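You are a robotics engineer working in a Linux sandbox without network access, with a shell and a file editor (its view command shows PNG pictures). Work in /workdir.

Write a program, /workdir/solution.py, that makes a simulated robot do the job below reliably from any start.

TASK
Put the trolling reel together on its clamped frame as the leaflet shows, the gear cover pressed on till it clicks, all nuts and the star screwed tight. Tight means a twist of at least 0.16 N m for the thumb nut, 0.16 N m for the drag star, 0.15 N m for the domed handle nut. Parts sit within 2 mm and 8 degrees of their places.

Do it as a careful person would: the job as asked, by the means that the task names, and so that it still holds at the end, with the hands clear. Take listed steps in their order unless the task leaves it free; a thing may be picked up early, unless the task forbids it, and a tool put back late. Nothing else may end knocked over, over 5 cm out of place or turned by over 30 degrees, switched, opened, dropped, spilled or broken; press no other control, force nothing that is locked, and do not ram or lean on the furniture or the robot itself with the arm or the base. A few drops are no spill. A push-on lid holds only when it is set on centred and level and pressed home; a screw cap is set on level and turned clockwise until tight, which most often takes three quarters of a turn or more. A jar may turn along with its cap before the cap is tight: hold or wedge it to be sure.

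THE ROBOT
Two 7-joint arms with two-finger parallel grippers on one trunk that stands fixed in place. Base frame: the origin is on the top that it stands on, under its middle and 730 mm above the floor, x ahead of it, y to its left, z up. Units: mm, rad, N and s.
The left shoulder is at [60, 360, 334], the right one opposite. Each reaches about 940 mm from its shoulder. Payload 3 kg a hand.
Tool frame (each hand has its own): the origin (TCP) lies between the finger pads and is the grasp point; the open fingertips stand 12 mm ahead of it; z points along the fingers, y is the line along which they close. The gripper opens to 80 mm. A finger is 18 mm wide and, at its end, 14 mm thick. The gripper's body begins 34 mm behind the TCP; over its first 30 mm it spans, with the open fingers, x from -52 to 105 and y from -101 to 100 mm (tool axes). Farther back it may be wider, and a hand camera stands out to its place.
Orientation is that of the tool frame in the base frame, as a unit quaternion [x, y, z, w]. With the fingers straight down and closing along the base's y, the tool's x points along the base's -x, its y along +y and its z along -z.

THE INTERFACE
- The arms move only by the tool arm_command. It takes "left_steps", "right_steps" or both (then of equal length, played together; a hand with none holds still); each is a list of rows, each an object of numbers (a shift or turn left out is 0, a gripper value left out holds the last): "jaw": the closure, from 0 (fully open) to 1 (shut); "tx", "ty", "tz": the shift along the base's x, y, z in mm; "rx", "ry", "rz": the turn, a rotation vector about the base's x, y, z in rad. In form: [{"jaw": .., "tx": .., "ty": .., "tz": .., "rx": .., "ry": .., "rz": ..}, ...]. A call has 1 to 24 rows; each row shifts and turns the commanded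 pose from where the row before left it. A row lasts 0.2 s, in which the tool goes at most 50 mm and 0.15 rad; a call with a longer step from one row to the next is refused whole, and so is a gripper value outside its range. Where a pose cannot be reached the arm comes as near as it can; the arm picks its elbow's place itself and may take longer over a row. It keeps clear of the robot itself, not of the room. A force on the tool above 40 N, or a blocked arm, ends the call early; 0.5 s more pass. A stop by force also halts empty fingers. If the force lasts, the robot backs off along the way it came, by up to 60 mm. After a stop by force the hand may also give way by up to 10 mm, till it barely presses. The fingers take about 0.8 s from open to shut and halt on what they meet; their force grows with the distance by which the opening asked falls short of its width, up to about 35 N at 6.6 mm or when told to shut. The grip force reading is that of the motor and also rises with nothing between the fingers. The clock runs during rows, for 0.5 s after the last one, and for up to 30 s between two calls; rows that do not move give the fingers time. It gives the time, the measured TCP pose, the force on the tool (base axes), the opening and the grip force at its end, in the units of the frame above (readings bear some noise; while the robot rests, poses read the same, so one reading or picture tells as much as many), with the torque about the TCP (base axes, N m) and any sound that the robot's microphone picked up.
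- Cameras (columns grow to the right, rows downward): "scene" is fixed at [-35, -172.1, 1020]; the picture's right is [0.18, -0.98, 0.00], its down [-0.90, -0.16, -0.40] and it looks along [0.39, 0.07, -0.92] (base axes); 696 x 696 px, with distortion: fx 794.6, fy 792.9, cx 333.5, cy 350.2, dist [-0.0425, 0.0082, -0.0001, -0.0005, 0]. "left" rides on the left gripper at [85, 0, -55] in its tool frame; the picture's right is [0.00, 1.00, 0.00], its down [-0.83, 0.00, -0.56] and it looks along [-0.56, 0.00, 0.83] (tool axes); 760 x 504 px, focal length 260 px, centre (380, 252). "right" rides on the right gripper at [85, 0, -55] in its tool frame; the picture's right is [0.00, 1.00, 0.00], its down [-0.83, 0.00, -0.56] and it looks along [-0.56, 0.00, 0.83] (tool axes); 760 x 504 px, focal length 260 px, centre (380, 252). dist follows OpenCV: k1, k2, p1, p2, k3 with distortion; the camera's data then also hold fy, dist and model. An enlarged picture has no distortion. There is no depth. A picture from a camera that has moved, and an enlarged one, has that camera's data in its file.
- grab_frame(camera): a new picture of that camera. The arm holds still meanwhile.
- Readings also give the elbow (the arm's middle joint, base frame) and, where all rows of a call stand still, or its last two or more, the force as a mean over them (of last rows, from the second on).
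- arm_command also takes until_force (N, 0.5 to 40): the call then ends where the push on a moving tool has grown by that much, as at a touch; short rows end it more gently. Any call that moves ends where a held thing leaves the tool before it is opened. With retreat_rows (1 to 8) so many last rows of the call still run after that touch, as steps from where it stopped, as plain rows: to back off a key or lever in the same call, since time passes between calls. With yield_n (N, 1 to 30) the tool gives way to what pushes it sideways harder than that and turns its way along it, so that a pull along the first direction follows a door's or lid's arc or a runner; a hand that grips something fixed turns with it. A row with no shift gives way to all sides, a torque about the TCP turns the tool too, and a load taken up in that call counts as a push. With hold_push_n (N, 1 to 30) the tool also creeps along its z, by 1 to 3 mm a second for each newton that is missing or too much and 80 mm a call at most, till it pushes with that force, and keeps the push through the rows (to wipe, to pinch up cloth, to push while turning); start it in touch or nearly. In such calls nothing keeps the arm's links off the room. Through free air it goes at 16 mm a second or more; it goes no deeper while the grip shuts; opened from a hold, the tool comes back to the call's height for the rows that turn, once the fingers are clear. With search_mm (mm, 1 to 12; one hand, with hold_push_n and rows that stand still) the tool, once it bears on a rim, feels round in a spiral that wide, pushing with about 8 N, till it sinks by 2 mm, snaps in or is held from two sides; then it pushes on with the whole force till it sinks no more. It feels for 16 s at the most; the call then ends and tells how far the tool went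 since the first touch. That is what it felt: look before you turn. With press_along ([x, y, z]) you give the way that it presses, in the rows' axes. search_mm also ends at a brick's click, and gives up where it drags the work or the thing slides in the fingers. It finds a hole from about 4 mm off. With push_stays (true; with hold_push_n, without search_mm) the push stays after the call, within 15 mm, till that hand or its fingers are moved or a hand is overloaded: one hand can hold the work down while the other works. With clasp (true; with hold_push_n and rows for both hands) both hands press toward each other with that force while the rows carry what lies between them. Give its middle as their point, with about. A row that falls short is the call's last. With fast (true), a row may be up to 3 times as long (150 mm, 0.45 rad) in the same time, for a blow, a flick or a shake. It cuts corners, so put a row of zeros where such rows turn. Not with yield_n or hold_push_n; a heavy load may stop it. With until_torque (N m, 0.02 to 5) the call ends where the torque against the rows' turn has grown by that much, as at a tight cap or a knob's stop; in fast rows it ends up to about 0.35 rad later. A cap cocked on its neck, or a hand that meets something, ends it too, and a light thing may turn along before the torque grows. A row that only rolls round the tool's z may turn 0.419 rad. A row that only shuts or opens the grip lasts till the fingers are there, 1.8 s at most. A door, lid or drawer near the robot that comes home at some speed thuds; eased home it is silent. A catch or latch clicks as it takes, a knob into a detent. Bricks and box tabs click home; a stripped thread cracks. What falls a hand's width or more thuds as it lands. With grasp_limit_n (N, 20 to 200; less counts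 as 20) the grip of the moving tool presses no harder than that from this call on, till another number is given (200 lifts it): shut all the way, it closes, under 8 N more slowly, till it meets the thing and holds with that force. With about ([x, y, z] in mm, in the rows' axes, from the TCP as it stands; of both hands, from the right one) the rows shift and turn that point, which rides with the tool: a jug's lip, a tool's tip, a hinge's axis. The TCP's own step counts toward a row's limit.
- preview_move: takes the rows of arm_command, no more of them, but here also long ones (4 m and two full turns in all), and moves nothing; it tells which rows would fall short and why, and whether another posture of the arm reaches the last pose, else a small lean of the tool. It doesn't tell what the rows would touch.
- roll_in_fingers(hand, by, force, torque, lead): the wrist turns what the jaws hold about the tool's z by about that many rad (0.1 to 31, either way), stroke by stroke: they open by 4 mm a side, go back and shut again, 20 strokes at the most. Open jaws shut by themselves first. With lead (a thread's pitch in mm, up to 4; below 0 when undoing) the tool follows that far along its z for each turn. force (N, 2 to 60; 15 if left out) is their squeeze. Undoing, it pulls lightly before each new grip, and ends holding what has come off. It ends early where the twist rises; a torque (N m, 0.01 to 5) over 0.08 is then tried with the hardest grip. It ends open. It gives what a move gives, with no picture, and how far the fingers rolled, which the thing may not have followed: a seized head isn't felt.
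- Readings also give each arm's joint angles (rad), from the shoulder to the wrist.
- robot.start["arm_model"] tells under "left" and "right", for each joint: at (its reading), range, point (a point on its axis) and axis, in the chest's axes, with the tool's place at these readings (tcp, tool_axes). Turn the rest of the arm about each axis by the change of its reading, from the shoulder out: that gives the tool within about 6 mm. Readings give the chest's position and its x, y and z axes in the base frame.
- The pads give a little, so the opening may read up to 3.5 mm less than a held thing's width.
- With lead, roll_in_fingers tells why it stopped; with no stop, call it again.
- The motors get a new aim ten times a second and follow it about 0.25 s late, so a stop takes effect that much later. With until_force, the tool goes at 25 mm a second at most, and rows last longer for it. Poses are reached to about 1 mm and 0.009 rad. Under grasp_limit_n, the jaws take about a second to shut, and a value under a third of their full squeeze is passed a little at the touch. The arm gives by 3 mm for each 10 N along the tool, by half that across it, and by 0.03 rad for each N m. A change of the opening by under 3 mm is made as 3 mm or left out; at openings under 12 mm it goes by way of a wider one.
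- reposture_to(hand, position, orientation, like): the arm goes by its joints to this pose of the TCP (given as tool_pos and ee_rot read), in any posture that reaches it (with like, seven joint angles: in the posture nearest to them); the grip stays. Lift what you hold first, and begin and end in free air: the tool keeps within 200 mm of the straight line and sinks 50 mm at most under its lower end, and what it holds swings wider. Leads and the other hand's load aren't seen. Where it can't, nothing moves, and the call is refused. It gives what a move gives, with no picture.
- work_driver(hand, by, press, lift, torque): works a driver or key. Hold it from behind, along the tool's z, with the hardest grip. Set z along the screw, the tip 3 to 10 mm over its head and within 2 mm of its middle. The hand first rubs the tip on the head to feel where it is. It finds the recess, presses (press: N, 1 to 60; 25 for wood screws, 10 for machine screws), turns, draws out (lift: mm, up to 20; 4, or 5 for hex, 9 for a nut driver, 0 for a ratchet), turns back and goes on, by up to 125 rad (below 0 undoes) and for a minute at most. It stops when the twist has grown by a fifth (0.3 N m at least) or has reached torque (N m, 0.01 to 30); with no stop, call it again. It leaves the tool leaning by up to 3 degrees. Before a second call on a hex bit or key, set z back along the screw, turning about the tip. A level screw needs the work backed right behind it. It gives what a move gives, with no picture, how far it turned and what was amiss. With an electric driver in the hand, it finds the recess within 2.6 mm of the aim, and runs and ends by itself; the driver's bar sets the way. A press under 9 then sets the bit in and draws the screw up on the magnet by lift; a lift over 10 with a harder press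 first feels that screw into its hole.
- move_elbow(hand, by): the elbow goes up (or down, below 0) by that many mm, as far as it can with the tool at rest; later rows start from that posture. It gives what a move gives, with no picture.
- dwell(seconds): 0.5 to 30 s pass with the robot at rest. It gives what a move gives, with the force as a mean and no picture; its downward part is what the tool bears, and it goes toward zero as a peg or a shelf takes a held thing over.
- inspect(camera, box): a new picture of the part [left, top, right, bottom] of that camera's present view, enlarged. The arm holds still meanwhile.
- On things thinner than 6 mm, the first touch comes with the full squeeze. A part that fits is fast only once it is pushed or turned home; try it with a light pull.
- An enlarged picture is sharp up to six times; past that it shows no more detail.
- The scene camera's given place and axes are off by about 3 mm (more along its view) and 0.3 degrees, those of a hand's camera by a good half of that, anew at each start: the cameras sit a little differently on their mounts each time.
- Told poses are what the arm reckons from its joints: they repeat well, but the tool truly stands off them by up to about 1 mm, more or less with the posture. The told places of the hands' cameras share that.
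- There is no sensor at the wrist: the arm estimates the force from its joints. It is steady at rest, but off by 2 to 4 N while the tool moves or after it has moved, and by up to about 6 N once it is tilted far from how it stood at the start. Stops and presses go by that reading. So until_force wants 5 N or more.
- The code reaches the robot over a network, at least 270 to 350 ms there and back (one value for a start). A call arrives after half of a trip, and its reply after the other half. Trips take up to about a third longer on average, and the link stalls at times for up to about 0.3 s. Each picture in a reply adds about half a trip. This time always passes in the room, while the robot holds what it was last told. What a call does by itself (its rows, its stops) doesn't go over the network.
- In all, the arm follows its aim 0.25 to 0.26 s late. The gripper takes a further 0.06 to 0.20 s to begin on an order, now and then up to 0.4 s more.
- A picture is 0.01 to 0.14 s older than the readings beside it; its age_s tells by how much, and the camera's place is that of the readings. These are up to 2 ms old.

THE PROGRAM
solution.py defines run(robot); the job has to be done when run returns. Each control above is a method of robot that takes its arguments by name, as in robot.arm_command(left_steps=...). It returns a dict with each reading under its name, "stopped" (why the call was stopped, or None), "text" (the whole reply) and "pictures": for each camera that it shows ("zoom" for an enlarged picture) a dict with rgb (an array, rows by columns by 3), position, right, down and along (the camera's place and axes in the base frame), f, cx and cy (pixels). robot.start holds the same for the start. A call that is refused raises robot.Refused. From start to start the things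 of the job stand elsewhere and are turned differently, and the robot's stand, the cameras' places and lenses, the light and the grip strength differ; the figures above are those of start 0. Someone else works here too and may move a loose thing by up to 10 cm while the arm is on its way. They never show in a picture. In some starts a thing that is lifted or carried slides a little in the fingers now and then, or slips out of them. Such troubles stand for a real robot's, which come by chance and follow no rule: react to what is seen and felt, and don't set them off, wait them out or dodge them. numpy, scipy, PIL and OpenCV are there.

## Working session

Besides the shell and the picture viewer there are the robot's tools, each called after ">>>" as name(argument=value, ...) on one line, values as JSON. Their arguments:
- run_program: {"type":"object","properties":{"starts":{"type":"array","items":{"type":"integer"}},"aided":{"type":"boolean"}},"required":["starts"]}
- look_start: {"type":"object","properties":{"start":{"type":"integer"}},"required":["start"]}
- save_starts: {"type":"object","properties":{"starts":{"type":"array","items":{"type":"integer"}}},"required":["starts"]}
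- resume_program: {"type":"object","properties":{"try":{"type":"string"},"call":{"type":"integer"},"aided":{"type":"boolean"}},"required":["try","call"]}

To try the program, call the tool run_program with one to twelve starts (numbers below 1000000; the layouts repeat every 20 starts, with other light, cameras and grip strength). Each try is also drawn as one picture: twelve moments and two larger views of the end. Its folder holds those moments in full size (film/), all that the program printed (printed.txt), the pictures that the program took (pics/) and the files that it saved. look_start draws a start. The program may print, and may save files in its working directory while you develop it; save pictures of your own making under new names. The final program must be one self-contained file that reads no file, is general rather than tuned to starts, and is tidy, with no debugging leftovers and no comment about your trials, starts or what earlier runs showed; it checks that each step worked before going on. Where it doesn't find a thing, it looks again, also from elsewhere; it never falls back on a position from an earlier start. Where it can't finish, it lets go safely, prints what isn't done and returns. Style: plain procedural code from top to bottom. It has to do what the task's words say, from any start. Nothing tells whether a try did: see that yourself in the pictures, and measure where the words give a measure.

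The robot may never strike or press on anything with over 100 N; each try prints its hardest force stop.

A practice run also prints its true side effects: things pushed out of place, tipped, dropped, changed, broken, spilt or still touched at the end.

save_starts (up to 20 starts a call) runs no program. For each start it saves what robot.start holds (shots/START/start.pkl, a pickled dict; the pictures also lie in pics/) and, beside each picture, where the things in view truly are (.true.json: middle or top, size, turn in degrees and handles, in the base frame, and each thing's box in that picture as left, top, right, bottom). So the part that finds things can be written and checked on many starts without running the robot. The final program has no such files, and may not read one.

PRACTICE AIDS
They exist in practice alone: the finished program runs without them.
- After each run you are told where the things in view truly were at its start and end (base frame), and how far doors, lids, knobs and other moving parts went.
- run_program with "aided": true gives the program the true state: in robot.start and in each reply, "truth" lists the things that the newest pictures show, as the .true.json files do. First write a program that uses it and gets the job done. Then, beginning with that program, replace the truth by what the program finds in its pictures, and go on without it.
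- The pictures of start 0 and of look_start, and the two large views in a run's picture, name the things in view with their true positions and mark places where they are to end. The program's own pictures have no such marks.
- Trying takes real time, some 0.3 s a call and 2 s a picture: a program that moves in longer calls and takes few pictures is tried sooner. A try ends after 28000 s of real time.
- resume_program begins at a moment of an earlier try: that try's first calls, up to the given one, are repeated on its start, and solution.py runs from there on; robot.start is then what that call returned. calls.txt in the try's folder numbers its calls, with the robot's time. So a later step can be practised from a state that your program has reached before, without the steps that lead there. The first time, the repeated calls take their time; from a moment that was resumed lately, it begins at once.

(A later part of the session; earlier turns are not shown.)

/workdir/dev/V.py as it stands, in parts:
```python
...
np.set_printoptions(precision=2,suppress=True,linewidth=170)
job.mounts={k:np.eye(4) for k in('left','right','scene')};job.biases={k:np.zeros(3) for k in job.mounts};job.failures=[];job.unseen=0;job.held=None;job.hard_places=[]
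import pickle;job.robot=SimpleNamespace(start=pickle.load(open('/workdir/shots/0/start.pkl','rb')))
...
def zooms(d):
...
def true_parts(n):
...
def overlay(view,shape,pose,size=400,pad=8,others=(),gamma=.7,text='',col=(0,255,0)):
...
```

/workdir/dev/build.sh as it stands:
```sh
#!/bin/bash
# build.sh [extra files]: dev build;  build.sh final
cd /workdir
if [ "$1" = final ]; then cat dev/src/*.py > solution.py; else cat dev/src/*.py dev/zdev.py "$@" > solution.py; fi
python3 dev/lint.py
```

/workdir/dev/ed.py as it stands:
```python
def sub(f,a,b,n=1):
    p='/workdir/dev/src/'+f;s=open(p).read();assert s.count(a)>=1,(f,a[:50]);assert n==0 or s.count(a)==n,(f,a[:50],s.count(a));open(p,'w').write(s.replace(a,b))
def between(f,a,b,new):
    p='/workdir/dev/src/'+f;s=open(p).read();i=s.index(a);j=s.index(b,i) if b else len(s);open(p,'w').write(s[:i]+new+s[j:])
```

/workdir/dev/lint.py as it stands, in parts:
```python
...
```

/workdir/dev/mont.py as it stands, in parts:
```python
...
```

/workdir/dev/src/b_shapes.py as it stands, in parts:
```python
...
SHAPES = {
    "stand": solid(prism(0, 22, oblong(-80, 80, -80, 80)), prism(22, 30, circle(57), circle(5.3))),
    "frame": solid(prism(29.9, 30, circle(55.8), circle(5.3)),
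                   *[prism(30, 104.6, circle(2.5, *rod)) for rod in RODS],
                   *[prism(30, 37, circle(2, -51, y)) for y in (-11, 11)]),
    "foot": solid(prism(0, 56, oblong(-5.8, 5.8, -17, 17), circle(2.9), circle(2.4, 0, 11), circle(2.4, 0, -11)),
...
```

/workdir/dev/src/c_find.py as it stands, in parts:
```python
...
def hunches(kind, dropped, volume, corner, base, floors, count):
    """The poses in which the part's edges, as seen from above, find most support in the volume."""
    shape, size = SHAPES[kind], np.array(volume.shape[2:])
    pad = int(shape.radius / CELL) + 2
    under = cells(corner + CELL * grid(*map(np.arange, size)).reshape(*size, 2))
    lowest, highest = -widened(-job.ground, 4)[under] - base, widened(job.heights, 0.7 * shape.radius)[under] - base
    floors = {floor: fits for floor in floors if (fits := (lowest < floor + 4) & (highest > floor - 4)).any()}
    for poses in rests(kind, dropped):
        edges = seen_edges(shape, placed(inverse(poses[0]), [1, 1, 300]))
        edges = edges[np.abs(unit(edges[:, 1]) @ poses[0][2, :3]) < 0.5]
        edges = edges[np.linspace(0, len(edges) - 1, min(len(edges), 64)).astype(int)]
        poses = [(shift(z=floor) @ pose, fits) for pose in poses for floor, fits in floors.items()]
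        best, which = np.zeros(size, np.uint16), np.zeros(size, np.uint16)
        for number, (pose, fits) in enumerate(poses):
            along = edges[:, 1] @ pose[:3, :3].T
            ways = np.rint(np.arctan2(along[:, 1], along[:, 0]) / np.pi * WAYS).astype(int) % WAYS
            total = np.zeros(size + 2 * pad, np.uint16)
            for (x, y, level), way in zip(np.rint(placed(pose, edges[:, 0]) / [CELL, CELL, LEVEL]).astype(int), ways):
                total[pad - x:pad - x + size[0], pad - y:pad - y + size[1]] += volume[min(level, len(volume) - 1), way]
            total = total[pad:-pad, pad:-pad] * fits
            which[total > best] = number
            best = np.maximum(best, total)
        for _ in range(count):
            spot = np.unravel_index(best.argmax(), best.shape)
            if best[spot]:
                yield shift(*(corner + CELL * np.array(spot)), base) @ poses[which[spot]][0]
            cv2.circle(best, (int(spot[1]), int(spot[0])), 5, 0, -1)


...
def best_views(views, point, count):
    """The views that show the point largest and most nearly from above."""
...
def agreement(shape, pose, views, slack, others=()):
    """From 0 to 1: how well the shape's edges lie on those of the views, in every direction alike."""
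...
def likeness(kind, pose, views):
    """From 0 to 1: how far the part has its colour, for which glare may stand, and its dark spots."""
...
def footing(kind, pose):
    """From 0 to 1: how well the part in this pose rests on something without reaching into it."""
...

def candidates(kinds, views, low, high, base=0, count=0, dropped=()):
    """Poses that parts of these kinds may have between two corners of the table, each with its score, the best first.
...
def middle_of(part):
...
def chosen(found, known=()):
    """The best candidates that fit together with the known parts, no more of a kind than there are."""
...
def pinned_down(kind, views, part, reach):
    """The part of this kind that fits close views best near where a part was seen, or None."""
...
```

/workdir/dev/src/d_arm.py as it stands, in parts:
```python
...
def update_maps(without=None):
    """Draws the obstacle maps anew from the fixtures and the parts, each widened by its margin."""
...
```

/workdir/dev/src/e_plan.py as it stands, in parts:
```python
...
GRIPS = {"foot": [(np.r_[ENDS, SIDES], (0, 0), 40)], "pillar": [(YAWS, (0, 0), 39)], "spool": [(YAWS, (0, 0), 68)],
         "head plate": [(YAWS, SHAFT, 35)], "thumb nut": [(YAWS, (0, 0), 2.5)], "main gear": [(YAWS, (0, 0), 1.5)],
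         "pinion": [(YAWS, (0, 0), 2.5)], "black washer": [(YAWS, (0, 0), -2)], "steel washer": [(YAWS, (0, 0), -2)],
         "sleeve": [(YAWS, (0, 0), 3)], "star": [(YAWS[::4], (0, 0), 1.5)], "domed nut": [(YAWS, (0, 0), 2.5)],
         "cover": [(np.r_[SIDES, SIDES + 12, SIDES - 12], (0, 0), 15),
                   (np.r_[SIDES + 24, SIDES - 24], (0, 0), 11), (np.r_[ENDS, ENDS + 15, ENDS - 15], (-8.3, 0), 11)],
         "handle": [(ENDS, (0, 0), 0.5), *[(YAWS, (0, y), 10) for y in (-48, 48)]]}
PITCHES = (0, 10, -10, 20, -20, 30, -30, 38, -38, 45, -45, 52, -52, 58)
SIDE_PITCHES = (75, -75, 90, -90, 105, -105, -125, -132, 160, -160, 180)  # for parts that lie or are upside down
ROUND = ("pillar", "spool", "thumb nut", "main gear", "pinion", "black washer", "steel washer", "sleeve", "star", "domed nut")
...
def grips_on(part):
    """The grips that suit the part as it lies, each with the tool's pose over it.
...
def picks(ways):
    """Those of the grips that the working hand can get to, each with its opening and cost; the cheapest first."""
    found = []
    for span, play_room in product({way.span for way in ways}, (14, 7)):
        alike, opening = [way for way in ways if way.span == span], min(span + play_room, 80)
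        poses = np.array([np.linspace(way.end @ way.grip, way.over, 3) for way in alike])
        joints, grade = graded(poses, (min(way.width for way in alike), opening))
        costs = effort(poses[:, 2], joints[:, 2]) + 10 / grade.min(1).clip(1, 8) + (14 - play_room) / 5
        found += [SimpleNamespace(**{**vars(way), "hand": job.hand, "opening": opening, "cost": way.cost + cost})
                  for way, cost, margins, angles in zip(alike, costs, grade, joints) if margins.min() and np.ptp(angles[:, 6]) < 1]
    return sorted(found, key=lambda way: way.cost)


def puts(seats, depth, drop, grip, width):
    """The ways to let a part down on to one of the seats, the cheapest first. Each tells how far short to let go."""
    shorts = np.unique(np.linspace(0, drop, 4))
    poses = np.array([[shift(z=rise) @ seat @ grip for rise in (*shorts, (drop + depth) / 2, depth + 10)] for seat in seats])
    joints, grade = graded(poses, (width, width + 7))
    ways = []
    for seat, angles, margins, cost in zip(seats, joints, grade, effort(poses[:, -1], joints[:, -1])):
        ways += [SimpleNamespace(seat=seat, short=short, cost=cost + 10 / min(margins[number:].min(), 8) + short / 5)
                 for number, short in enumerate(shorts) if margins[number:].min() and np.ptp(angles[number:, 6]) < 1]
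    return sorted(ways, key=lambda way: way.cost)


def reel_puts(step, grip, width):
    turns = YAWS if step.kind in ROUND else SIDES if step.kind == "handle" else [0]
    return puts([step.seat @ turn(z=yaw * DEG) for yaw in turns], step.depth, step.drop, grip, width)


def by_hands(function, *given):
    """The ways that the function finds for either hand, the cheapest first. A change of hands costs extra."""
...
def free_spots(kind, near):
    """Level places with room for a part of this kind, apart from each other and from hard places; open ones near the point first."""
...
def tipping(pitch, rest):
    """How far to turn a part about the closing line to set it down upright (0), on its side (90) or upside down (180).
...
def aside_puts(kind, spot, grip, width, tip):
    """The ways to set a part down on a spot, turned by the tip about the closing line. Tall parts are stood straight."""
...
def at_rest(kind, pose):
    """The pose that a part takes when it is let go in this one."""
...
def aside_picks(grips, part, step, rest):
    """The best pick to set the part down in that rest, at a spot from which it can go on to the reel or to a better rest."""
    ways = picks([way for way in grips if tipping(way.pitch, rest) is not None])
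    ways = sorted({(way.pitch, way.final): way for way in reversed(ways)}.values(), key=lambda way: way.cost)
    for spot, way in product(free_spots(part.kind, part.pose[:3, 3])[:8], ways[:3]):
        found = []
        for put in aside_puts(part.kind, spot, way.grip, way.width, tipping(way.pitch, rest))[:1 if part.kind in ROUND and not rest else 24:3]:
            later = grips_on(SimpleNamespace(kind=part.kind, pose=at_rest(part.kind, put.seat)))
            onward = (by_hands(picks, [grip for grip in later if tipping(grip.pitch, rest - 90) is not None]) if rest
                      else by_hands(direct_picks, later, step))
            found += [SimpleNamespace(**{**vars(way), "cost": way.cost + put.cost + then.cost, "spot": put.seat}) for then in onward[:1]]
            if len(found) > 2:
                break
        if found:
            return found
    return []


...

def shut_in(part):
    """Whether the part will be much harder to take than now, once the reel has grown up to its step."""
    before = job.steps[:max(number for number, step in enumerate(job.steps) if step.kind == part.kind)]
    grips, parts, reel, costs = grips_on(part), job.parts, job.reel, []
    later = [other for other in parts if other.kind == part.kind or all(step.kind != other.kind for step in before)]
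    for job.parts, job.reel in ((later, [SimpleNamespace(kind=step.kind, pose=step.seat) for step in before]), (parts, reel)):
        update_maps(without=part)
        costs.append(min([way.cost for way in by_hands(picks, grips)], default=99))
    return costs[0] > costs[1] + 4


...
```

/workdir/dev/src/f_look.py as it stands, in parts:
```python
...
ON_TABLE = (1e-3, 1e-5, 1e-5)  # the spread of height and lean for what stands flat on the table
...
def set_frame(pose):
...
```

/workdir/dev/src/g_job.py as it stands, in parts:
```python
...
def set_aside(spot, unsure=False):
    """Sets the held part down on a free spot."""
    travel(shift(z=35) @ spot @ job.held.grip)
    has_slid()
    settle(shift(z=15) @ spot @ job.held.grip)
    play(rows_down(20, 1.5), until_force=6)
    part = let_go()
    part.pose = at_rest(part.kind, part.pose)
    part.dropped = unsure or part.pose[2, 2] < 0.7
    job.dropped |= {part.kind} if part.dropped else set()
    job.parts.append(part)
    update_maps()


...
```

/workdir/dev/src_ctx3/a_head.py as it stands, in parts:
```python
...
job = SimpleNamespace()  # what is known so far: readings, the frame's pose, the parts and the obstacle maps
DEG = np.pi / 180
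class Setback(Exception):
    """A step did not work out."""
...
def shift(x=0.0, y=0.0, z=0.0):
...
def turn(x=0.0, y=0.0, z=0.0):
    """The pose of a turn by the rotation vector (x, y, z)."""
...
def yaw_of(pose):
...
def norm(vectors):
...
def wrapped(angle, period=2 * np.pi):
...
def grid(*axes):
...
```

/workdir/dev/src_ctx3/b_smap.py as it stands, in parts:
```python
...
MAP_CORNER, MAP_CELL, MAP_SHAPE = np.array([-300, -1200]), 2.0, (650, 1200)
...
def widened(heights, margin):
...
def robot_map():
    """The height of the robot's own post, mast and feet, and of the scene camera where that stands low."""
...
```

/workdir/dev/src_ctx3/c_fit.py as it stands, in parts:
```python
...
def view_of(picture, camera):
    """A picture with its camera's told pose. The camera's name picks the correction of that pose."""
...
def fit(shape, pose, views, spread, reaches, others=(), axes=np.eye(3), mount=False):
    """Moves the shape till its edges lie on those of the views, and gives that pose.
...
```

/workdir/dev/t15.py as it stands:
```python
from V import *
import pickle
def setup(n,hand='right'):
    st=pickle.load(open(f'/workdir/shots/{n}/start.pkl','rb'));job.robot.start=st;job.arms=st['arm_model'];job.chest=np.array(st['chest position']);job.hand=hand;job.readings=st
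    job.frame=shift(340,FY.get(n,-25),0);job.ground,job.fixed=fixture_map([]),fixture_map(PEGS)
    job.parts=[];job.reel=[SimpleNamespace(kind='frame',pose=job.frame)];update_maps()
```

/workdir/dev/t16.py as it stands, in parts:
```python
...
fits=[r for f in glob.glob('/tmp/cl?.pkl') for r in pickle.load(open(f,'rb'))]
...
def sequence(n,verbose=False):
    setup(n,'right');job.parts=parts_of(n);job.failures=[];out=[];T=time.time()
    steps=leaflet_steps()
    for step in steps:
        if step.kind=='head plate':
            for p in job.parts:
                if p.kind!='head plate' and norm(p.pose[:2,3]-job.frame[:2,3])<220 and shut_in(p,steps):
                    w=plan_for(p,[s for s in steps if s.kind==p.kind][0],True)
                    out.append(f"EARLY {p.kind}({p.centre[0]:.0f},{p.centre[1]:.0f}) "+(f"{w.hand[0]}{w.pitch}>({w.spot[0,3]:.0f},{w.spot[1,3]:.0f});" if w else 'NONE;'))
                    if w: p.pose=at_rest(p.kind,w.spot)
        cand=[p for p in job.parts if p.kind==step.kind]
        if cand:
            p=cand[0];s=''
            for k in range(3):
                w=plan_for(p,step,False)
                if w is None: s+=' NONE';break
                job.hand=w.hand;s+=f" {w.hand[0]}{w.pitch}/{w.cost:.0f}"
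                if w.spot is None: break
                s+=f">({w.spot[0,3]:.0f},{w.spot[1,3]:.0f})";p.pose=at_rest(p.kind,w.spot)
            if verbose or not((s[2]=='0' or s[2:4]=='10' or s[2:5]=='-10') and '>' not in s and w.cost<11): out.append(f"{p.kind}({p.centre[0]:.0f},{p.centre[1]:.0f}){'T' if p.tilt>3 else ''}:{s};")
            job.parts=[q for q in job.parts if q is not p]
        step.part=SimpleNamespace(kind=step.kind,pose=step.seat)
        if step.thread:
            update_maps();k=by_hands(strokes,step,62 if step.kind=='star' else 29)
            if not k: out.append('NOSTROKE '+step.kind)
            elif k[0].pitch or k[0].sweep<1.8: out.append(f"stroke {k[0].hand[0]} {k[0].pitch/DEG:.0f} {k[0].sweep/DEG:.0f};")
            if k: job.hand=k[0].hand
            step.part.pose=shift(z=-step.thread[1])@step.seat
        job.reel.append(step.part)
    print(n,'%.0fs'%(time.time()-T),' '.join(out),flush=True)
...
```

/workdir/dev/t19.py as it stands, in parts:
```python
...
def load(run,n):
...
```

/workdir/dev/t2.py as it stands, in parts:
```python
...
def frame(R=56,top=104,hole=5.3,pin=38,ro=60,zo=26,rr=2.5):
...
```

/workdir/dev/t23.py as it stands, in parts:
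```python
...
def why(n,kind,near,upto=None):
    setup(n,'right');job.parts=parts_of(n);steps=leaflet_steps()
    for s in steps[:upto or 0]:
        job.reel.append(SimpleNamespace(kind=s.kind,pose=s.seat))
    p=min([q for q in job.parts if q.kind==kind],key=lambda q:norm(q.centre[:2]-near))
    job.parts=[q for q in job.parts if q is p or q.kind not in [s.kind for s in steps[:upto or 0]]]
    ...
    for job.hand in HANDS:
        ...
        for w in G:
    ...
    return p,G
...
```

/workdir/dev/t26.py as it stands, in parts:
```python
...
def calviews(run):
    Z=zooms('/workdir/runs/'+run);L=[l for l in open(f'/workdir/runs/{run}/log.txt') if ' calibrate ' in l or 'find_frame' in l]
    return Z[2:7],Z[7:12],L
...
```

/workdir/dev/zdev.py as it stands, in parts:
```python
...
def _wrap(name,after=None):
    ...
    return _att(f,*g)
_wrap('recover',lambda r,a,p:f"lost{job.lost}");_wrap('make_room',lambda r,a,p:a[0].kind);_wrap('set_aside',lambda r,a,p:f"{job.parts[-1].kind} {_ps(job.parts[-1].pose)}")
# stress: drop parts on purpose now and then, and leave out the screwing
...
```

```bash
cd /workdir/dev; export OMP_NUM_THREADS=1; sed -i "s#or 'find_frame' in l#or l.split()[1:2]==['find_frame']#" t26.py; timeout 570 python3 t27.py
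```

```text
021_start27 0 ['0.86', '0.86', '0.86', '0.56', '0.86'] [339.91 -25.29] [-0.36 -0.61 -1.39] [-0.02  0.08  0.25]
021_start27 1 ['0.94', '0.94', '0.94', '0.94', '0.94'] [338.33 -25.67] [-0.01  0.45  2.65] [ 0.03 -0.05 -0.04]
021_start34 0 ['0.90', '0.90', '0.90', '0.90', '0.90'] [339.97 -25.31] [-0.59  1.   -1.03] [ 0.   -0.12 -0.1 ]
021_start34 1 ['0.91', '0.91', '0.91', '0.91', '0.91'] [339.86 -26.31] [1.12 1.9  2.81] [-0.14  0.04  0.04]
022_start41 0 ['0.89', '0.89', '0.89', '0.89', '0.77'] [339.76 -25.49] [ 1.03  2.24 -0.1 ] [-0.04 -0.09 -0.06]
022_start41 1 ['0.50', '0.58', '0.46', '0.44', '0.88'] [339.11 -25.34] [ 0.42 -1.63 -4.06] [-0.12  0.01  0.02]
022_start43 0 ['0.87', '0.87', '0.87', '0.87', '0.87'] [ 339.97 -225.89] [-0.74  0.7   0.67] [ 0.06 -0.01 -0.13]
022_start43 1 ['0.89', '0.89', '0.89', '0.89', '0.89'] [ 339.07 -226.48] [ 1.02  0.21 -0.63] [-0.04  0.24 -0.26]
022_start44 0 ['0.89', '0.89', '0.57', '0.59', '0.89'] [339.38 -24.89] [ 2.64  0.26 -2.84] [ 0.13  0.09 -0.25]
022_start44 1 ['0.92', '0.92', '0.92', '0.92', '0.92'] [339.27 -23.6 ] [0.49 0.17 2.03] [ 0.21 -0.01  0.08]
022_start46 0 ['0.79', '0.79', '0.46', '0.79', '0.79'] [ 341.05 -424.8 ] [-0.16  1.54  0.05] [-0.03  0.4  -0.36]
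022_start46 1 ['0.85', '0.85', '0.85', '0.85', '0.85'] [ 340.66 -423.93] [-0.89  3.4  -0.82] [ 0.23  0.07 -0.22]
022_start49 0 ['0.93', '0.93', '0.62', '0.62', '0.93'] [339.87 -25.36] [ 0.33 -2.42  1.2 ] [0.05 0.09 0.1 ]
022_start49 1 ['0.90', '0.91', '0.91', '0.90', '0.90'] [338.14 -25.44] [-2.19  2.24  1.05] [-0.2   0.07 -0.08]
022_start52 0 ['0.91', '0.91', '0.91', '0.57', '0.91'] [340.49 -24.77] [ 1.41 -0.87  0.51] [-0.    0.02 -0.01]
022_start52 1 ['0.89', '0.89', '0.89', '0.89', '0.89'] [341.29 -23.53] [1.64 0.76 2.48] [ 0.08 -0.06 -0.  ]
022_start56 0 ['0.86', '0.86', '0.86', '0.86', '0.86'] [340.31 -24.74] [-0.15 -0.49  2.22] [-0.12 -0.3   0.19]
022_start56 1 ['0.91', '0.91', '0.73', '0.58', '0.91'] [341.09 -24.62] [ 2.21 -0.83  0.41] [-0.05  0.07  0.12]
022_start57 0 ['0.87', '0.87', '0.87', '0.87', '0.87'] [339.94 -25.78] [-0.44 -1.34  2.93] [-0.22  0.07  0.07]
022_start57 1 ['0.84', '0.84', '0.84', '0.84', '0.84'] [339.12 -25.26] [0.28 0.93 1.52] [ 0.04 -0.28 -0.25]
```

```bash
cd /workdir/dev; export OMP_NUM_THREADS=1; python3 - <<'E'
from ed import *
between('f_look.py','    pose = fit(SHAPES["frame"], job.frame, views, [10, 10','def set_frame','''    fits = []
    for offset in sorted(grid(*[(0, 3, -3)] * 3), key=norm):
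        job.mounts[job.hand] = shift(*offset)
        pose = fit(SHAPES["frame"], job.frame, views, [10, 10, *ON_TABLE, 0.05], (12, 6))
        for reaches in ((6, 4), (4, 3, 1.5), (1.5, 0.8, 0.6)):
            pose = fit(SHAPES["frame"], pose, views, [5, 5, *ON_TABLE, 0.05], reaches, mount=True)
        fits.append((agreement(SHAPES["frame"], pose, views, 0.5), pose, job.mounts[job.hand]))
        if fits[-1][0] > 0.82:
            break
    score, pose, job.mounts[job.hand] = max(fits, key=lambda tried: tried[0])
    if score < 0.55:
        raise Setback("the frame does not look as it should")
    return pose, views


''')
E
sed -i 's/job.hard_places=\[\]/job.hard_places=[];job.dropped=set()/' V.py
sed -i 's/    steps=leaflet_steps()$/    steps=job.steps=leaflet_steps()/; s/shut_in(p,steps)/shut_in(p)/' t16.py
cat > t28.py <<'E'
from t16 import *
from t23 import why
p,G=why(10,'thumb nut',(176,-448),5)
p,G=why(0,'thumb nut',(86,41),5)
E
python3 t28.py
```

```text
10 thumb nut [ 176. -448.    7.] axis [0. 0. 1.] x [ 0.96 -0.28  0.  ] 336 grips; near: [('thumb nut', array([ 130., -482.]))]
  right {'reach': (292, [-52, -45, -38, -30, -20, -10, 0, 10, 20, 30, 38, 45, 52, 58]), 'hand': (27, [-52, -45, 45, 52, 58]), 'arm': (17, [-52, -45, 45, 52, 58])}
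  left {'reach': (237, [-52, -45, -38, -30, -20, -10, 0, 10, 20, 30, 38, 45, 52, 58]), 'arm': (99, [-52, -45, -38, -30, -20, -10, 10, 20, 30, 38, 45, 52, 58])}
0 thumb nut [86. 41.  7.] axis [0. 0. 1.] x [-0.21  0.98  0.  ] 222 grips; near: [('handle', array([134., -25.]))]
  right {'reach': (87, [-52, -45, -38, -30, -20, -10, 0, 10, 20, 30, 38, 45, 52, 58]), 'arm': (59, [-52, -45, -38, 20, 30, 38, 45, 52, 58]), 'fing': (2, [10]), 'hand': (72, [-52, -45, -38, -30, -20, -10, 10, 20, 30, 38, 45, 52, 58]), 'OK': (2, [(52, 42), (52, 56)])}
  left {'fing': (36, [-52, -45, -38, -30, -20, -10, 10, 20, 30, 38, 45, 52, 58]), 'reach': (74, [-52, -45, -38, -30, -20, -10, 0, 10, 20, 30, 38, 45, 52, 58]), 'arm': (73, [-52, -45, -38, -30, -20, -10, 10, 20, 30, 38, 45, 52, 58]), 'hand': (39, [-52, -45, -38, -30, -20, -10, 10, 20, 30, 38, 45, 52, 58])}
```

```bash
cd /workdir/dev; export OMP_NUM_THREADS=1; python3 - <<'E'
from ed import *
sub('e_plan.py','45, -45, 52, -52, 58)','45, -45, 48, 52, -52, 58)')
between('e_plan.py','    for spot, way in product(free_spots','def shut_in','''    found = []
    for number, spot in enumerate(free_spots(part.kind, part.pose[:3, 3])[:8]):
        options = [(way, aside_puts(part.kind, spot, way.grip, way.width, tipping(way.pitch, rest))) for way in ways[:3]]
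        for way, put in [(way, put) for way, some in options for put in some[:1 if part.kind in ROUND and not rest else 12:3]][:5]:
            later = grips_on(SimpleNamespace(kind=part.kind, pose=at_rest(part.kind, put.seat)))
            onward = (by_hands(picks, [grip for grip in later if tipping(grip.pitch, rest - 90) is not None]) if rest
                      else by_hands(direct_picks, later, step))
            found += [SimpleNamespace(**{**vars(way), "cost": way.cost + put.cost + then.cost, "spot": put.seat}) for then in onward[:1]]
            if onward and onward[0].cost < 10 + 3 * number:
                return found
    return found


def plan_for(part, step, aside):
    """The best way to take the part: for the reel if that can be done, or else to set it down elsewhere, as upright as may be."""
    update_maps(without=part)
    ways = []
    for offset in (0, 5, -5) if part.kind in ROUND and part.kind != "star" else [0]:  # finer turns of the tool, where needed
        grips = [] if ways else grips_on(SimpleNamespace(kind=part.kind, pose=part.pose @ turn(z=offset * DEG)))
        if grips:
            ways = [] if aside else by_hands(direct_picks, grips, step)
            for rest in (0, 90, 180)[:1 + round(np.arccos(np.clip(max(way.end[2, 2] for way in grips), -1, 1)) / (90 * DEG))]:
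                ways = ways or by_hands(aside_picks, grips, part, step, rest)
    update_maps()
    return ways[0] if ways else None


''')
E
(python3 t16.py 10 0 > /tmp/p1.txt 2>&1 &  python3 t16.py 6 11 > /tmp/p2.txt 2>&1; wait); cat /tmp/p1.txt /tmp/p2.txt
```

```text
10 95s foot(480,-459): r0/14>(466,-459) r30/11; thumb nut(130,-482): r48/14; stroke l -10 25; thumb nut(176,-448): r52/20; stroke l 0 80; stroke r 15 65; stroke r 10 120; handle(282,-600)T: r-52/16>(405,-618) r10/6; stroke r 10 65;
0 120s EARLY cover(468,-7) r10>(138,147); thumb nut(86,41): r38/17;
6 138s foot(196,-369): r58/41>(253,-680) r30/11; stroke l -10 25; stroke l 0 80; stroke r -15 65; pinion(233,-492): r45/25>(390,-235) l-10/9; cover(107,-528): r38/18>(422,-613) r-10/7; stroke r 10 120; stroke r -10 65;
11 110s foot(484,237)T: r-90/15>(123,158) r-45/21>(146,161) r0/3; sleeve(221,-8): r30/10; cover(108,-27): r-20/10;
```

```bash
cd /workdir/dev; export OMP_NUM_THREADS=1; python3 - <<'E'
from ed import *
sub('g_job.py','part.dropped = unsure or part.pose[2, 2] < 0.7','part.dropped = bool(unsure or part.pose[2, 2] < 0.7)')
s=open('zdev.py').read();s=s.replace("_wrap('recover',","_wrap('check_seat');_wrap('recover',");open('zdev.py','w').write(s)
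E
cat > t29.py <<'E'
from t26 import *
from t15 import setup
F=SHAPES['frame']
for run in sys.argv[1:]:
    n=int(run.split('start')[1])%20;setup(n);Z=zooms('/workdir/runs/'+run);views=Z[7:12];best=(0,)
    job.fixed=robot_map();job.parts=[];job.reel=[];job.mounts['right']=np.eye(4);job.ground=job.heights=np.zeros(MAP_SHAPE,np.float32)
    fd=candidates(['stand'],Z[:2],np.array([100,-650]),np.array([600,150]),count=5);print(run,[(p.pose[:2,3].round(),round(p.score,2)) for p in fd[:2]])
    for off in sorted(grid(*[(0, 3, -3)] * 3), key=norm):
        job.mounts['right']=shift(*off);pose = fit(F, job.frame, views, [10, 10, *ON_TABLE, 0.05], (12, 6))
        for reaches in((6,4),(4,3,1.5),(1.5,.8,.6)): pose = fit(F, pose, views, [5, 5, *ON_TABLE, 0.05], reaches, mount=True)
        s=agreement(F,pose,views,.5)
        if s>.82: break
    job.reel=[SimpleNamespace(kind='frame',pose=pose)];set_frame(pose);t=time.time();job.mistakes=[]
    found = candidates(list(GRIPS), Z[7:21], job.frame[:2, 3] - [330, 380], job.frame[:2, 3] + [290, 340], 0, 5, ())
    parts=chosen([p for p in found if p.score>.1],job.reel)[1:];T=true_parts(n);job.parts=parts;update_maps()
    print(' cal %.2f'%s,'%.0fs'%(time.time()-t),' '.join(f"{p.kind.split()[0]}:{p.score:.2f}"+('' if min([norm(q.centre-middle_of(p)) for q in T if q.kind==p.kind]+[99])<8 else f'?{middle_of(p).round()}') for p in parts))
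    p=[p for p in parts if p.kind=='foot'][0];t=time.time();update_maps(without=p)
    for p.dropped in(False,True):
        f=pinned_down('foot',Z[21:23],p,20);print('  foot',f.pose[:3,3],f.pose[:3,2],'%.2f %.0fs'%(f.score,time.time()-t))
E
(python3 t29.py 022_start41 022_start44 022_start56 > /tmp/p1.txt 2>&1 &  python3 t29.py 022_start49 022_start46 022_start43 > /tmp/p2.txt 2>&1; wait); cat /tmp/p1.txt /tmp/p2.txt
```

```text
022_start41 [(array([342., -19.]), np.float64(0.2)), (array([340., -29.]), np.float64(0.16))]
 cal 0.88 18s handle:0.70 spool:0.69 head:0.65 cover:0.67 thumb:0.67 steel:0.64 pillar:0.56 black:0.59 star:0.52 domed:0.58?[ 170. -176.    7.] thumb:0.58 foot:0.46 thumb:0.54 sleeve:0.55 pinion:0.54 main:0.40 pillar:0.37
  foot [484.82 151.01   7.88] [-0. -0.  1.] 0.63 3s
  foot [484.82 151.01   7.88] [-0. -0.  1.] 0.63 10s
022_start44 [(array([339., -25.]), np.float64(0.29)), (array([339., -15.]), np.float64(0.22))]
 cal 0.92 17s spool:0.72 handle:0.70 head:0.66 cover:0.68 foot:0.67 star:0.69 thumb:0.68 thumb:0.66 sleeve:0.66 thumb:0.64 steel:0.61 black:0.57 domed:0.58?[ 132. -217.    7.] pillar:0.48 pinion:0.59 pillar:0.43 main:0.35
  foot [493.82 229.84  -0.11] [ 0. -0.  1.] 0.79 3s
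  foot [493.82 229.84  -0.11] [ 0. -0.  1.] 0.79 10s
022_start56 [(array([338., -26.]), np.float64(0.32)), (array([338., -13.]), np.float64(0.16))]
 cal 0.91 17s handle:0.76 head:0.73 spool:0.73 cover:0.74 sleeve:0.84 star:0.68 foot:0.60 thumb:0.69?[102.  14.   7.] domed:0.67 thumb:0.67 black:0.54 pinion:0.59 pillar:0.46 main:0.46 steel:0.48 pillar:0.40 thumb:0.13?[295. 274.   5.]
  foot [286.12 142.67   8.22] [-0.01  0.    1.  ] 0.80 3s
  foot [286.12 142.67   8.22] [-0.01  0.    1.  ] 0.80 9s
022_start49 [(array([ 438., -194.]), np.float64(0.26)), (array([ 438., -184.]), np.float64(0.21))]
 cal 0.90 19s head:0.71 spool:0.74 handle:0.64 cover:0.66 thumb:0.76 sleeve:0.76 domed:0.72?[168.  73.   8.] thumb:0.67 foot:0.54 pinion:0.69 star:0.54 pillar:0.53 pillar:0.50?[ 72. 267.  53.] black:0.53 main:0.48 steel:0.47 thumb:0.33
  foot [474.77 -87.74   1.51] [0. 0. 1.] 0.44 3s
  foot [474.77 -87.74   1.5 ] [0. 0. 1.] 0.44 10s
022_start46 [(array([ 442., -552.]), np.float64(0.22)), (array([ 343., -431.]), np.float64(0.14))]
 cal 0.85 18s spool:0.63 head:0.58 cover:0.60 handle:0.55 pinion:0.70 sleeve:0.65 pillar:0.53 thumb:0.62 thumb:0.61 thumb:0.59 domed:0.56?[ 209. -442.    9.] black:0.51 star:0.46 pillar:0.43 foot:0.39 steel:0.44 main:0.37?[ 329. -742.   29.]
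  foot [ 198.4  -373.32   -0.33] [0. 0. 1.] 0.60 3s
  foot [ 198.4  -373.32   -0.33] [0. 0. 1.] 0.60 10s
022_start43 [(array([ 337., -228.]), np.float64(0.18)), (array([ 325., -228.]), np.float64(0.11))]
 cal 0.89 18s spool:0.70 handle:0.68 cover:0.71 head:0.59 domed:0.73?[ 128. -484.    7.] foot:0.57 sleeve:0.69 thumb:0.63 pillar:0.53 thumb:0.60 thumb:0.60 steel:0.54 pillar:0.48 star:0.46 main:0.45 pinion:0.45 black:0.39
  foot [ 441.81 -208.58    1.22] [0. 0. 1.] 0.43 3s
  foot [ 441.81 -208.58    1.23] [0. 0. 1.] 0.43 10s
```

```bash
cd /workdir/dev; export OMP_NUM_THREADS=1; python3 - <<'E'
from ed import *
sub('c_find.py','''    lowest, highest = -widened(-job.ground, 4)[under] - base, widened(job.heights, 0.7 * shape.radius)[under] - base
''','''    supports = np.where(job.ground > 45, 0, job.heights if dropped else job.ground)
    lowest, highest = -widened(-job.ground, 4)[under] - base, widened(supports, 0.7 * shape.radius)[under] - base
''')
E
cat > t30.py <<'E'
from t26 import *
from t15 import setup
for run in sorted(glob.glob('/workdir/runs/02[12]_*')):
    n=int(run.split('start')[1])%20;setup(n);fs=sorted(glob.glob(run+'/pics/*_zoom.png'))[:2];views=[view_of(vt.load(f),'right') for f in fs]
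    job.parts=[];job.reel=[];job.mounts['right']=np.eye(4);job.ground=job.heights=np.zeros(MAP_SHAPE,np.float32)
    found=candidates(['stand'],views,np.array([100,-650]),np.array([600,150]),count=5)
    poses = [shift(*part.pose[:2, 3]) @ turn(z=wrapped(yaw_of(part.pose), np.pi / 2)) for part in found]
    poses = [fit(SHAPES["stand"], pose, views, [8, 8, *ON_TABLE, 0.1], (10, 5, 2.5)) for pose in poses]
    print(run[-11:],[(int(p[0,3]),int(p[1,3]),round(float(agreement(SHAPES["stand"], p, views, 1.3)),2)) for p in poses])
E
(python3 t30.py > /tmp/p1.txt 2>&1 &  python3 t29.py 022_start49 022_start46  > /tmp/p2.txt 2>&1; wait); cat /tmp/p1.txt /tmp/p2.txt
```

```text
021_start22 [(342, -25, 0.59), (343, -16, 0.41), (330, -25, 0.29), (342, -37, 0.37), (342, -48, 0.28)]
021_start27 [(337, -24, 0.81), (337, -13, 0.5), (337, -34, 0.44), (325, -24, 0.37), (439, -181, 0.46)]
021_start34 [(337, -23, 0.79), (337, -12, 0.4), (325, -23, 0.31), (438, -200, 0.36), (337, -33, 0.35)]
022_start41 [(340, -21, 0.39), (338, -28, 0.63), (341, -28, 0.63), (338, -28, 0.63), (338, -41, 0.33)]
022_start43 [(337, -228, 0.61), (327, -227, 0.28), (439, -381, 0.38), (336, -241, 0.29), (337, -214, 0.28)]
022_start44 [(338, -24, 0.73), (338, -14, 0.44), (338, -36, 0.37), (325, -24, 0.31), (317, -24, 0.31)]
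022_start46 [(440, -552, 0.35), (341, -429, 0.42), (341, -410, 0.39), (341, -398, 0.27), (342, -422, 0.54)]
022_start49 [(438, -194, 0.44), (437, -184, 0.37), (337, -21, 0.7), (337, -11, 0.42), (337, -33, 0.41)]
022_start52 [(339, -24, 0.73), (440, -200, 0.39), (340, -23, 0.65), (339, -13, 0.4), (339, -35, 0.34)]
022_start56 [(337, -26, 0.74), (337, -15, 0.43), (316, -26, 0.26), (337, -37, 0.35), (432, -211, 0.35)]
022_start57 [(339, -22, 0.76), (339, -11, 0.35), (339, -32, 0.34), (348, -22, 0.3), (335, -21, 0.44)]
022_start49 [(array([ 438., -194.]), np.float64(0.26)), (array([ 438., -184.]), np.float64(0.21))]
 cal 0.90 17s head:0.71 spool:0.74 handle:0.64 cover:0.66 thumb:0.76 sleeve:0.76 domed:0.72?[168.  73.   8.] thumb:0.67 foot:0.54 pinion:0.69 pillar:0.53 main:0.37 pillar:0.30 steel:0.32 thumb:0.33 star:0.27
  foot [474.77 -87.74   1.51] [0. 0. 1.] 0.44 3s
  foot [474.77 -87.74   1.5 ] [0. 0. 1.] 0.44 10s
022_start46 [(array([ 442., -552.]), np.float64(0.22)), (array([ 343., -431.]), np.float64(0.14))]
 cal 0.85 16s spool:0.63 head:0.58 cover:0.60 handle:0.55 pinion:0.70 sleeve:0.65 pillar:0.53 thumb:0.62 thumb:0.61 thumb:0.59 domed:0.56?[ 209. -442.    9.] pillar:0.43 foot:0.39 steel:0.44 main:0.41 black:0.40 star:0.30
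  foot [ 198.4  -373.32   -0.33] [0. 0. 1.] 0.60 3s
  foot [ 198.4  -373.32   -0.33] [0. 0. 1.] 0.60 8s
```

```bash
cd /workdir/dev; export OMP_NUM_THREADS=1; python3 - <<'E'
from V import *
for n in(9,6): print([(p.kind,p.centre,round(p.pose[2,3],1)) for p in true_parts(n) if p.pose[2,3]>2])
E
grep -n "def hunches" -A22 src_ctx3/c_find.py | cut -c1-170; grep -n "FLOORS" src_ctx3/*.py | cut -c1-170
```

```text
[('pillar', array([415., 100.,  36.]), np.float64(8.0)), ('pillar', array([415., 165.,  36.]), np.float64(8.0)), ('spool', array([ 450., -330.,   56.]), np.float64(10.5)), ('head plate', array([ 445., -193.,   43.]), np.float64(8.0)), ('main gear', array([ 330., -347.,   19.]), np.float64(14.0)), ('black washer', array([350., 100.,  19.]), np.float64(17.7)), ('steel washer', array([350., 165.,  18.]), np.float64(16.8)), ('sleeve', array([ 319., -190.,   16.]), np.float64(8.0)), ('handle', array([ 228., -157.,   31.]), np.float64(17.8)), ('thumb nut', array([379., 251.,  11.]), np.float64(4.0)), ('star', array([ 330., -260.,   19.]), np.float64(14.0))]
[('pillar', array([ 415., -300.,   36.]), np.float64(8.0)), ('pillar', array([ 415., -235.,   36.]), np.float64(8.0)), ('spool', array([ 450., -730.,   56.]), np.float64(10.5)), ('head plate', array([ 444., -564.,   43.]), np.float64(8.0)), ('main gear', array([ 330., -747.,   19.]), np.float64(14.0)), ('black washer', array([ 350., -300.,   19.]), np.float64(17.7)), ('steel washer', array([ 262., -238.,    9.]), np.float64(7.8)), ('handle', array([ 232., -769.,   23.]), np.float64(9.8)), ('thumb nut', array([ 238., -299.,   15.]), np.float64(8.0)), ('thumb nut', array([ 459., -259.,   15.]), np.float64(8.0)), ('star', array([ 330., -660.,   19.]), np.float64(14.0))]
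62:def hunches(kind, volume, corner, floors, count):
63-    """The poses in which the part's edges, as seen from above, find most support in the volume."""
64-    shape, size = SHAPES[kind], np.array(volume.shape[2:])
65-    pad = int(shape.radius / CELL) + 2
66-    under = cells(corner + CELL * grid(*map(np.arange, size)).reshape(*size, 2))
67-    lowest, highest = -widened(-job.ground, 4)[under], widened(job.fixed, 0.7 * shape.radius)[under]
68-    floors = {floor: (lowest < floor + 4) & (highest > floor - 4) for floor in floors}
69-    for poses in rests(kind):
70-        edges = seen_edges(shape, placed(inverse(poses[0]), [1, 1, 300]))
71-        edges = edges[np.abs(unit(edges[:, 1]) @ poses[0][2, :3]) < 0.5]
72-        edges = edges[np.linspace(0, len(edges) - 1, min(len(edges), 64)).astype(int)]
73-        poses = [(shift(z=floor) @ pose, fits) for pose in poses for floor, fits in floors.items()]
74-        best, which = np.zeros(size, np.uint16), np.zeros(size, np.uint16)
75-        for number, (pose, fits) in enumerate(poses):
76-            along = edges[:, 1] @ pose[:3, :3].T
77-            ways = np.rint(np.arctan2(along[:, 1], along[:, 0]) / np.pi * WAYS).astype(int) % WAYS
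78-            total = np.zeros(size + 2 * pad, np.uint16)
79-            for (x, y, level), way in zip(np.rint(placed(pose, edges[:, 0]) / [CELL, CELL, LEVEL]).astype(int), ways):
80-                total[pad - x:pad - x + size[0], pad - y:pad - y + size[1]] += volume[min(level, len(volume) - 1), way]
81-            total = total[pad:-pad, pad:-pad] * fits
82-            which[total > best] = number
83-            best = np.maximum(best, total)
84-        for _ in range(count):
src_ctx3/c_find.py:6:FLOORS = (0, 8, 16)  # heights that a loose part may rest at
src_ctx3/c_find.py:163:    volume = edge_volume(views, low, size, int(min(tallest + max(FLOORS), 104) / LEVEL) + 1)
src_ctx3/c_find.py:165:        searches = [(FLOORS, COUNTS.get(kind, 1) + 4)] if wide else [([floor], 2) for floor in FLOORS]
```

```bash
cd /workdir/dev; export OMP_NUM_THREADS=1; python3 - <<'E'
from ed import *
sub('c_find.py','job.heights if dropped else job.ground)','job.heights if dropped else job.fixed.clip(0, 19))')
E
(python3 t29.py 022_start41 022_start57 > /tmp/p1.txt 2>&1 &  python3 t29.py 022_start49 022_start46  > /tmp/p2.txt 2>&1; wait); grep cal /tmp/p1.txt /tmp/p2.txt; ./build.sh
```

```text
/tmp/p1.txt: cal 0.88 14s handle:0.70 spool:0.69 head:0.65 cover:0.67 thumb:0.67 steel:0.64 pillar:0.56 star:0.52 domed:0.58?[ 170. -176.    7.] thumb:0.58 foot:0.46 thumb:0.54 black:0.50 sleeve:0.55 pinion:0.54 main:0.40 pillar:0.37
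/tmp/p1.txt: cal 0.84 15s head:0.72 black:0.76 handle:0.60 cover:0.63 sleeve:0.72 spool:0.52 foot:0.54 thumb:0.66 domed:0.60?[ 413. -319.   16.] thumb:0.60 thumb:0.58 star:0.49 steel:0.53 pillar:0.46 main:0.41 pillar:0.35?[587. 166.  28.] pinion:0.32
/tmp/p2.txt: cal 0.90 14s head:0.71 spool:0.74 handle:0.64 cover:0.66 thumb:0.76 sleeve:0.76 domed:0.72?[168.  73.   8.] thumb:0.67 foot:0.54 pinion:0.69 star:0.54 pillar:0.53 black:0.53 main:0.48 steel:0.47 pillar:0.30 thumb:0.33
/tmp/p2.txt: cal 0.85 16s spool:0.63 head:0.58 cover:0.60 handle:0.55 pinion:0.70 sleeve:0.65 pillar:0.53 thumb:0.62 thumb:0.61 thumb:0.59 domed:0.56?[ 209. -442.    9.] black:0.51 star:0.46 pillar:0.43 main:0.43 foot:0.39 steel:0.44
```

```bash
cd /workdir; for r in 57 49 41 46 44 52 56 43; do grep -m1 " survey " runs/022_start$r/log.txt | grep -o "pillar([-0-9,]*)[0-9.]*" | tr '\n' ' '; echo $r; done; cd dev; cat > t31.py <<'E'
from t26 import *
from t15 import setup
F=SHAPES['frame']
run=sys.argv[1];kind='pillar'
n=int(run.split('start')[1])%20;setup(n);Z=zooms('/workdir/runs/'+run);views=Z[7:12]
job.mounts['right']=np.eye(4);pose = fit(F, job.frame, views, [10, 10, *ON_TABLE, 0.05], (12, 6))
for reaches in((6,4),(4,3,1.5),(1.5,.8,.6)): pose = fit(F, pose, views, [5, 5, *ON_TABLE, 0.05], reaches, mount=True)
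job.reel=[SimpleNamespace(kind='frame',pose=pose)];set_frame(pose)
found = candidates([kind], Z[7:21], job.frame[:2, 3] - [330, 380], job.frame[:2, 3] + [290, 340], 0, 5, ())
print([(q.centre) for q in true_parts(n) if q.kind==kind]);ims=[]
for p in found[:4]:
    near=best_views(Z[7:21],middle_of(p),4);print(middle_of(p),p.pose[2,2].round(2),'%.2f like%.2f foot%.2f'%(p.score,likeness(kind,p.pose,near),footing(kind,p.pose)))
    ims.append(np.hstack([overlay(v,SHAPES[kind],p.pose,220,20) for v in (near*4)[:4]]))
cv2.imwrite('/workdir/v/a.png',np.vstack(ims))
E
python3 t31.py 022_start57
```

```text
pillar(414,99)0.61 pillar(413,164)0.48 57
pillar(413,100)0.64 pillar(413,165)0.52 49
pillar(494,226)0.39 pillar(417,166)0.29 41
pillar(415,-233)0.54 pillar(416,-298)0.43 46
pillar(414,166)0.60 pillar(414,101)0.56 44
pillar(416,102)0.58 pillar(416,166)0.53 52
pillar(416,101)0.67 pillar(416,166)0.60 56
pillar(414,-101)0.53 pillar(414,-36)0.50 43
[array([415., 100.,  36.]), array([415., 165.,  36.])]
[413.92  99.39  35.99] 1.0 0.46 like1.00 foot1.00
[587.03 166.16  28.08] 1.0 0.35 like1.00 foot1.00
[ 520.98 -278.11    7.39] 0.01 0.31 like0.85 foot1.00
[411.16 164.88  35.54] 1.0 0.30 like0.90 foot0.99
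```

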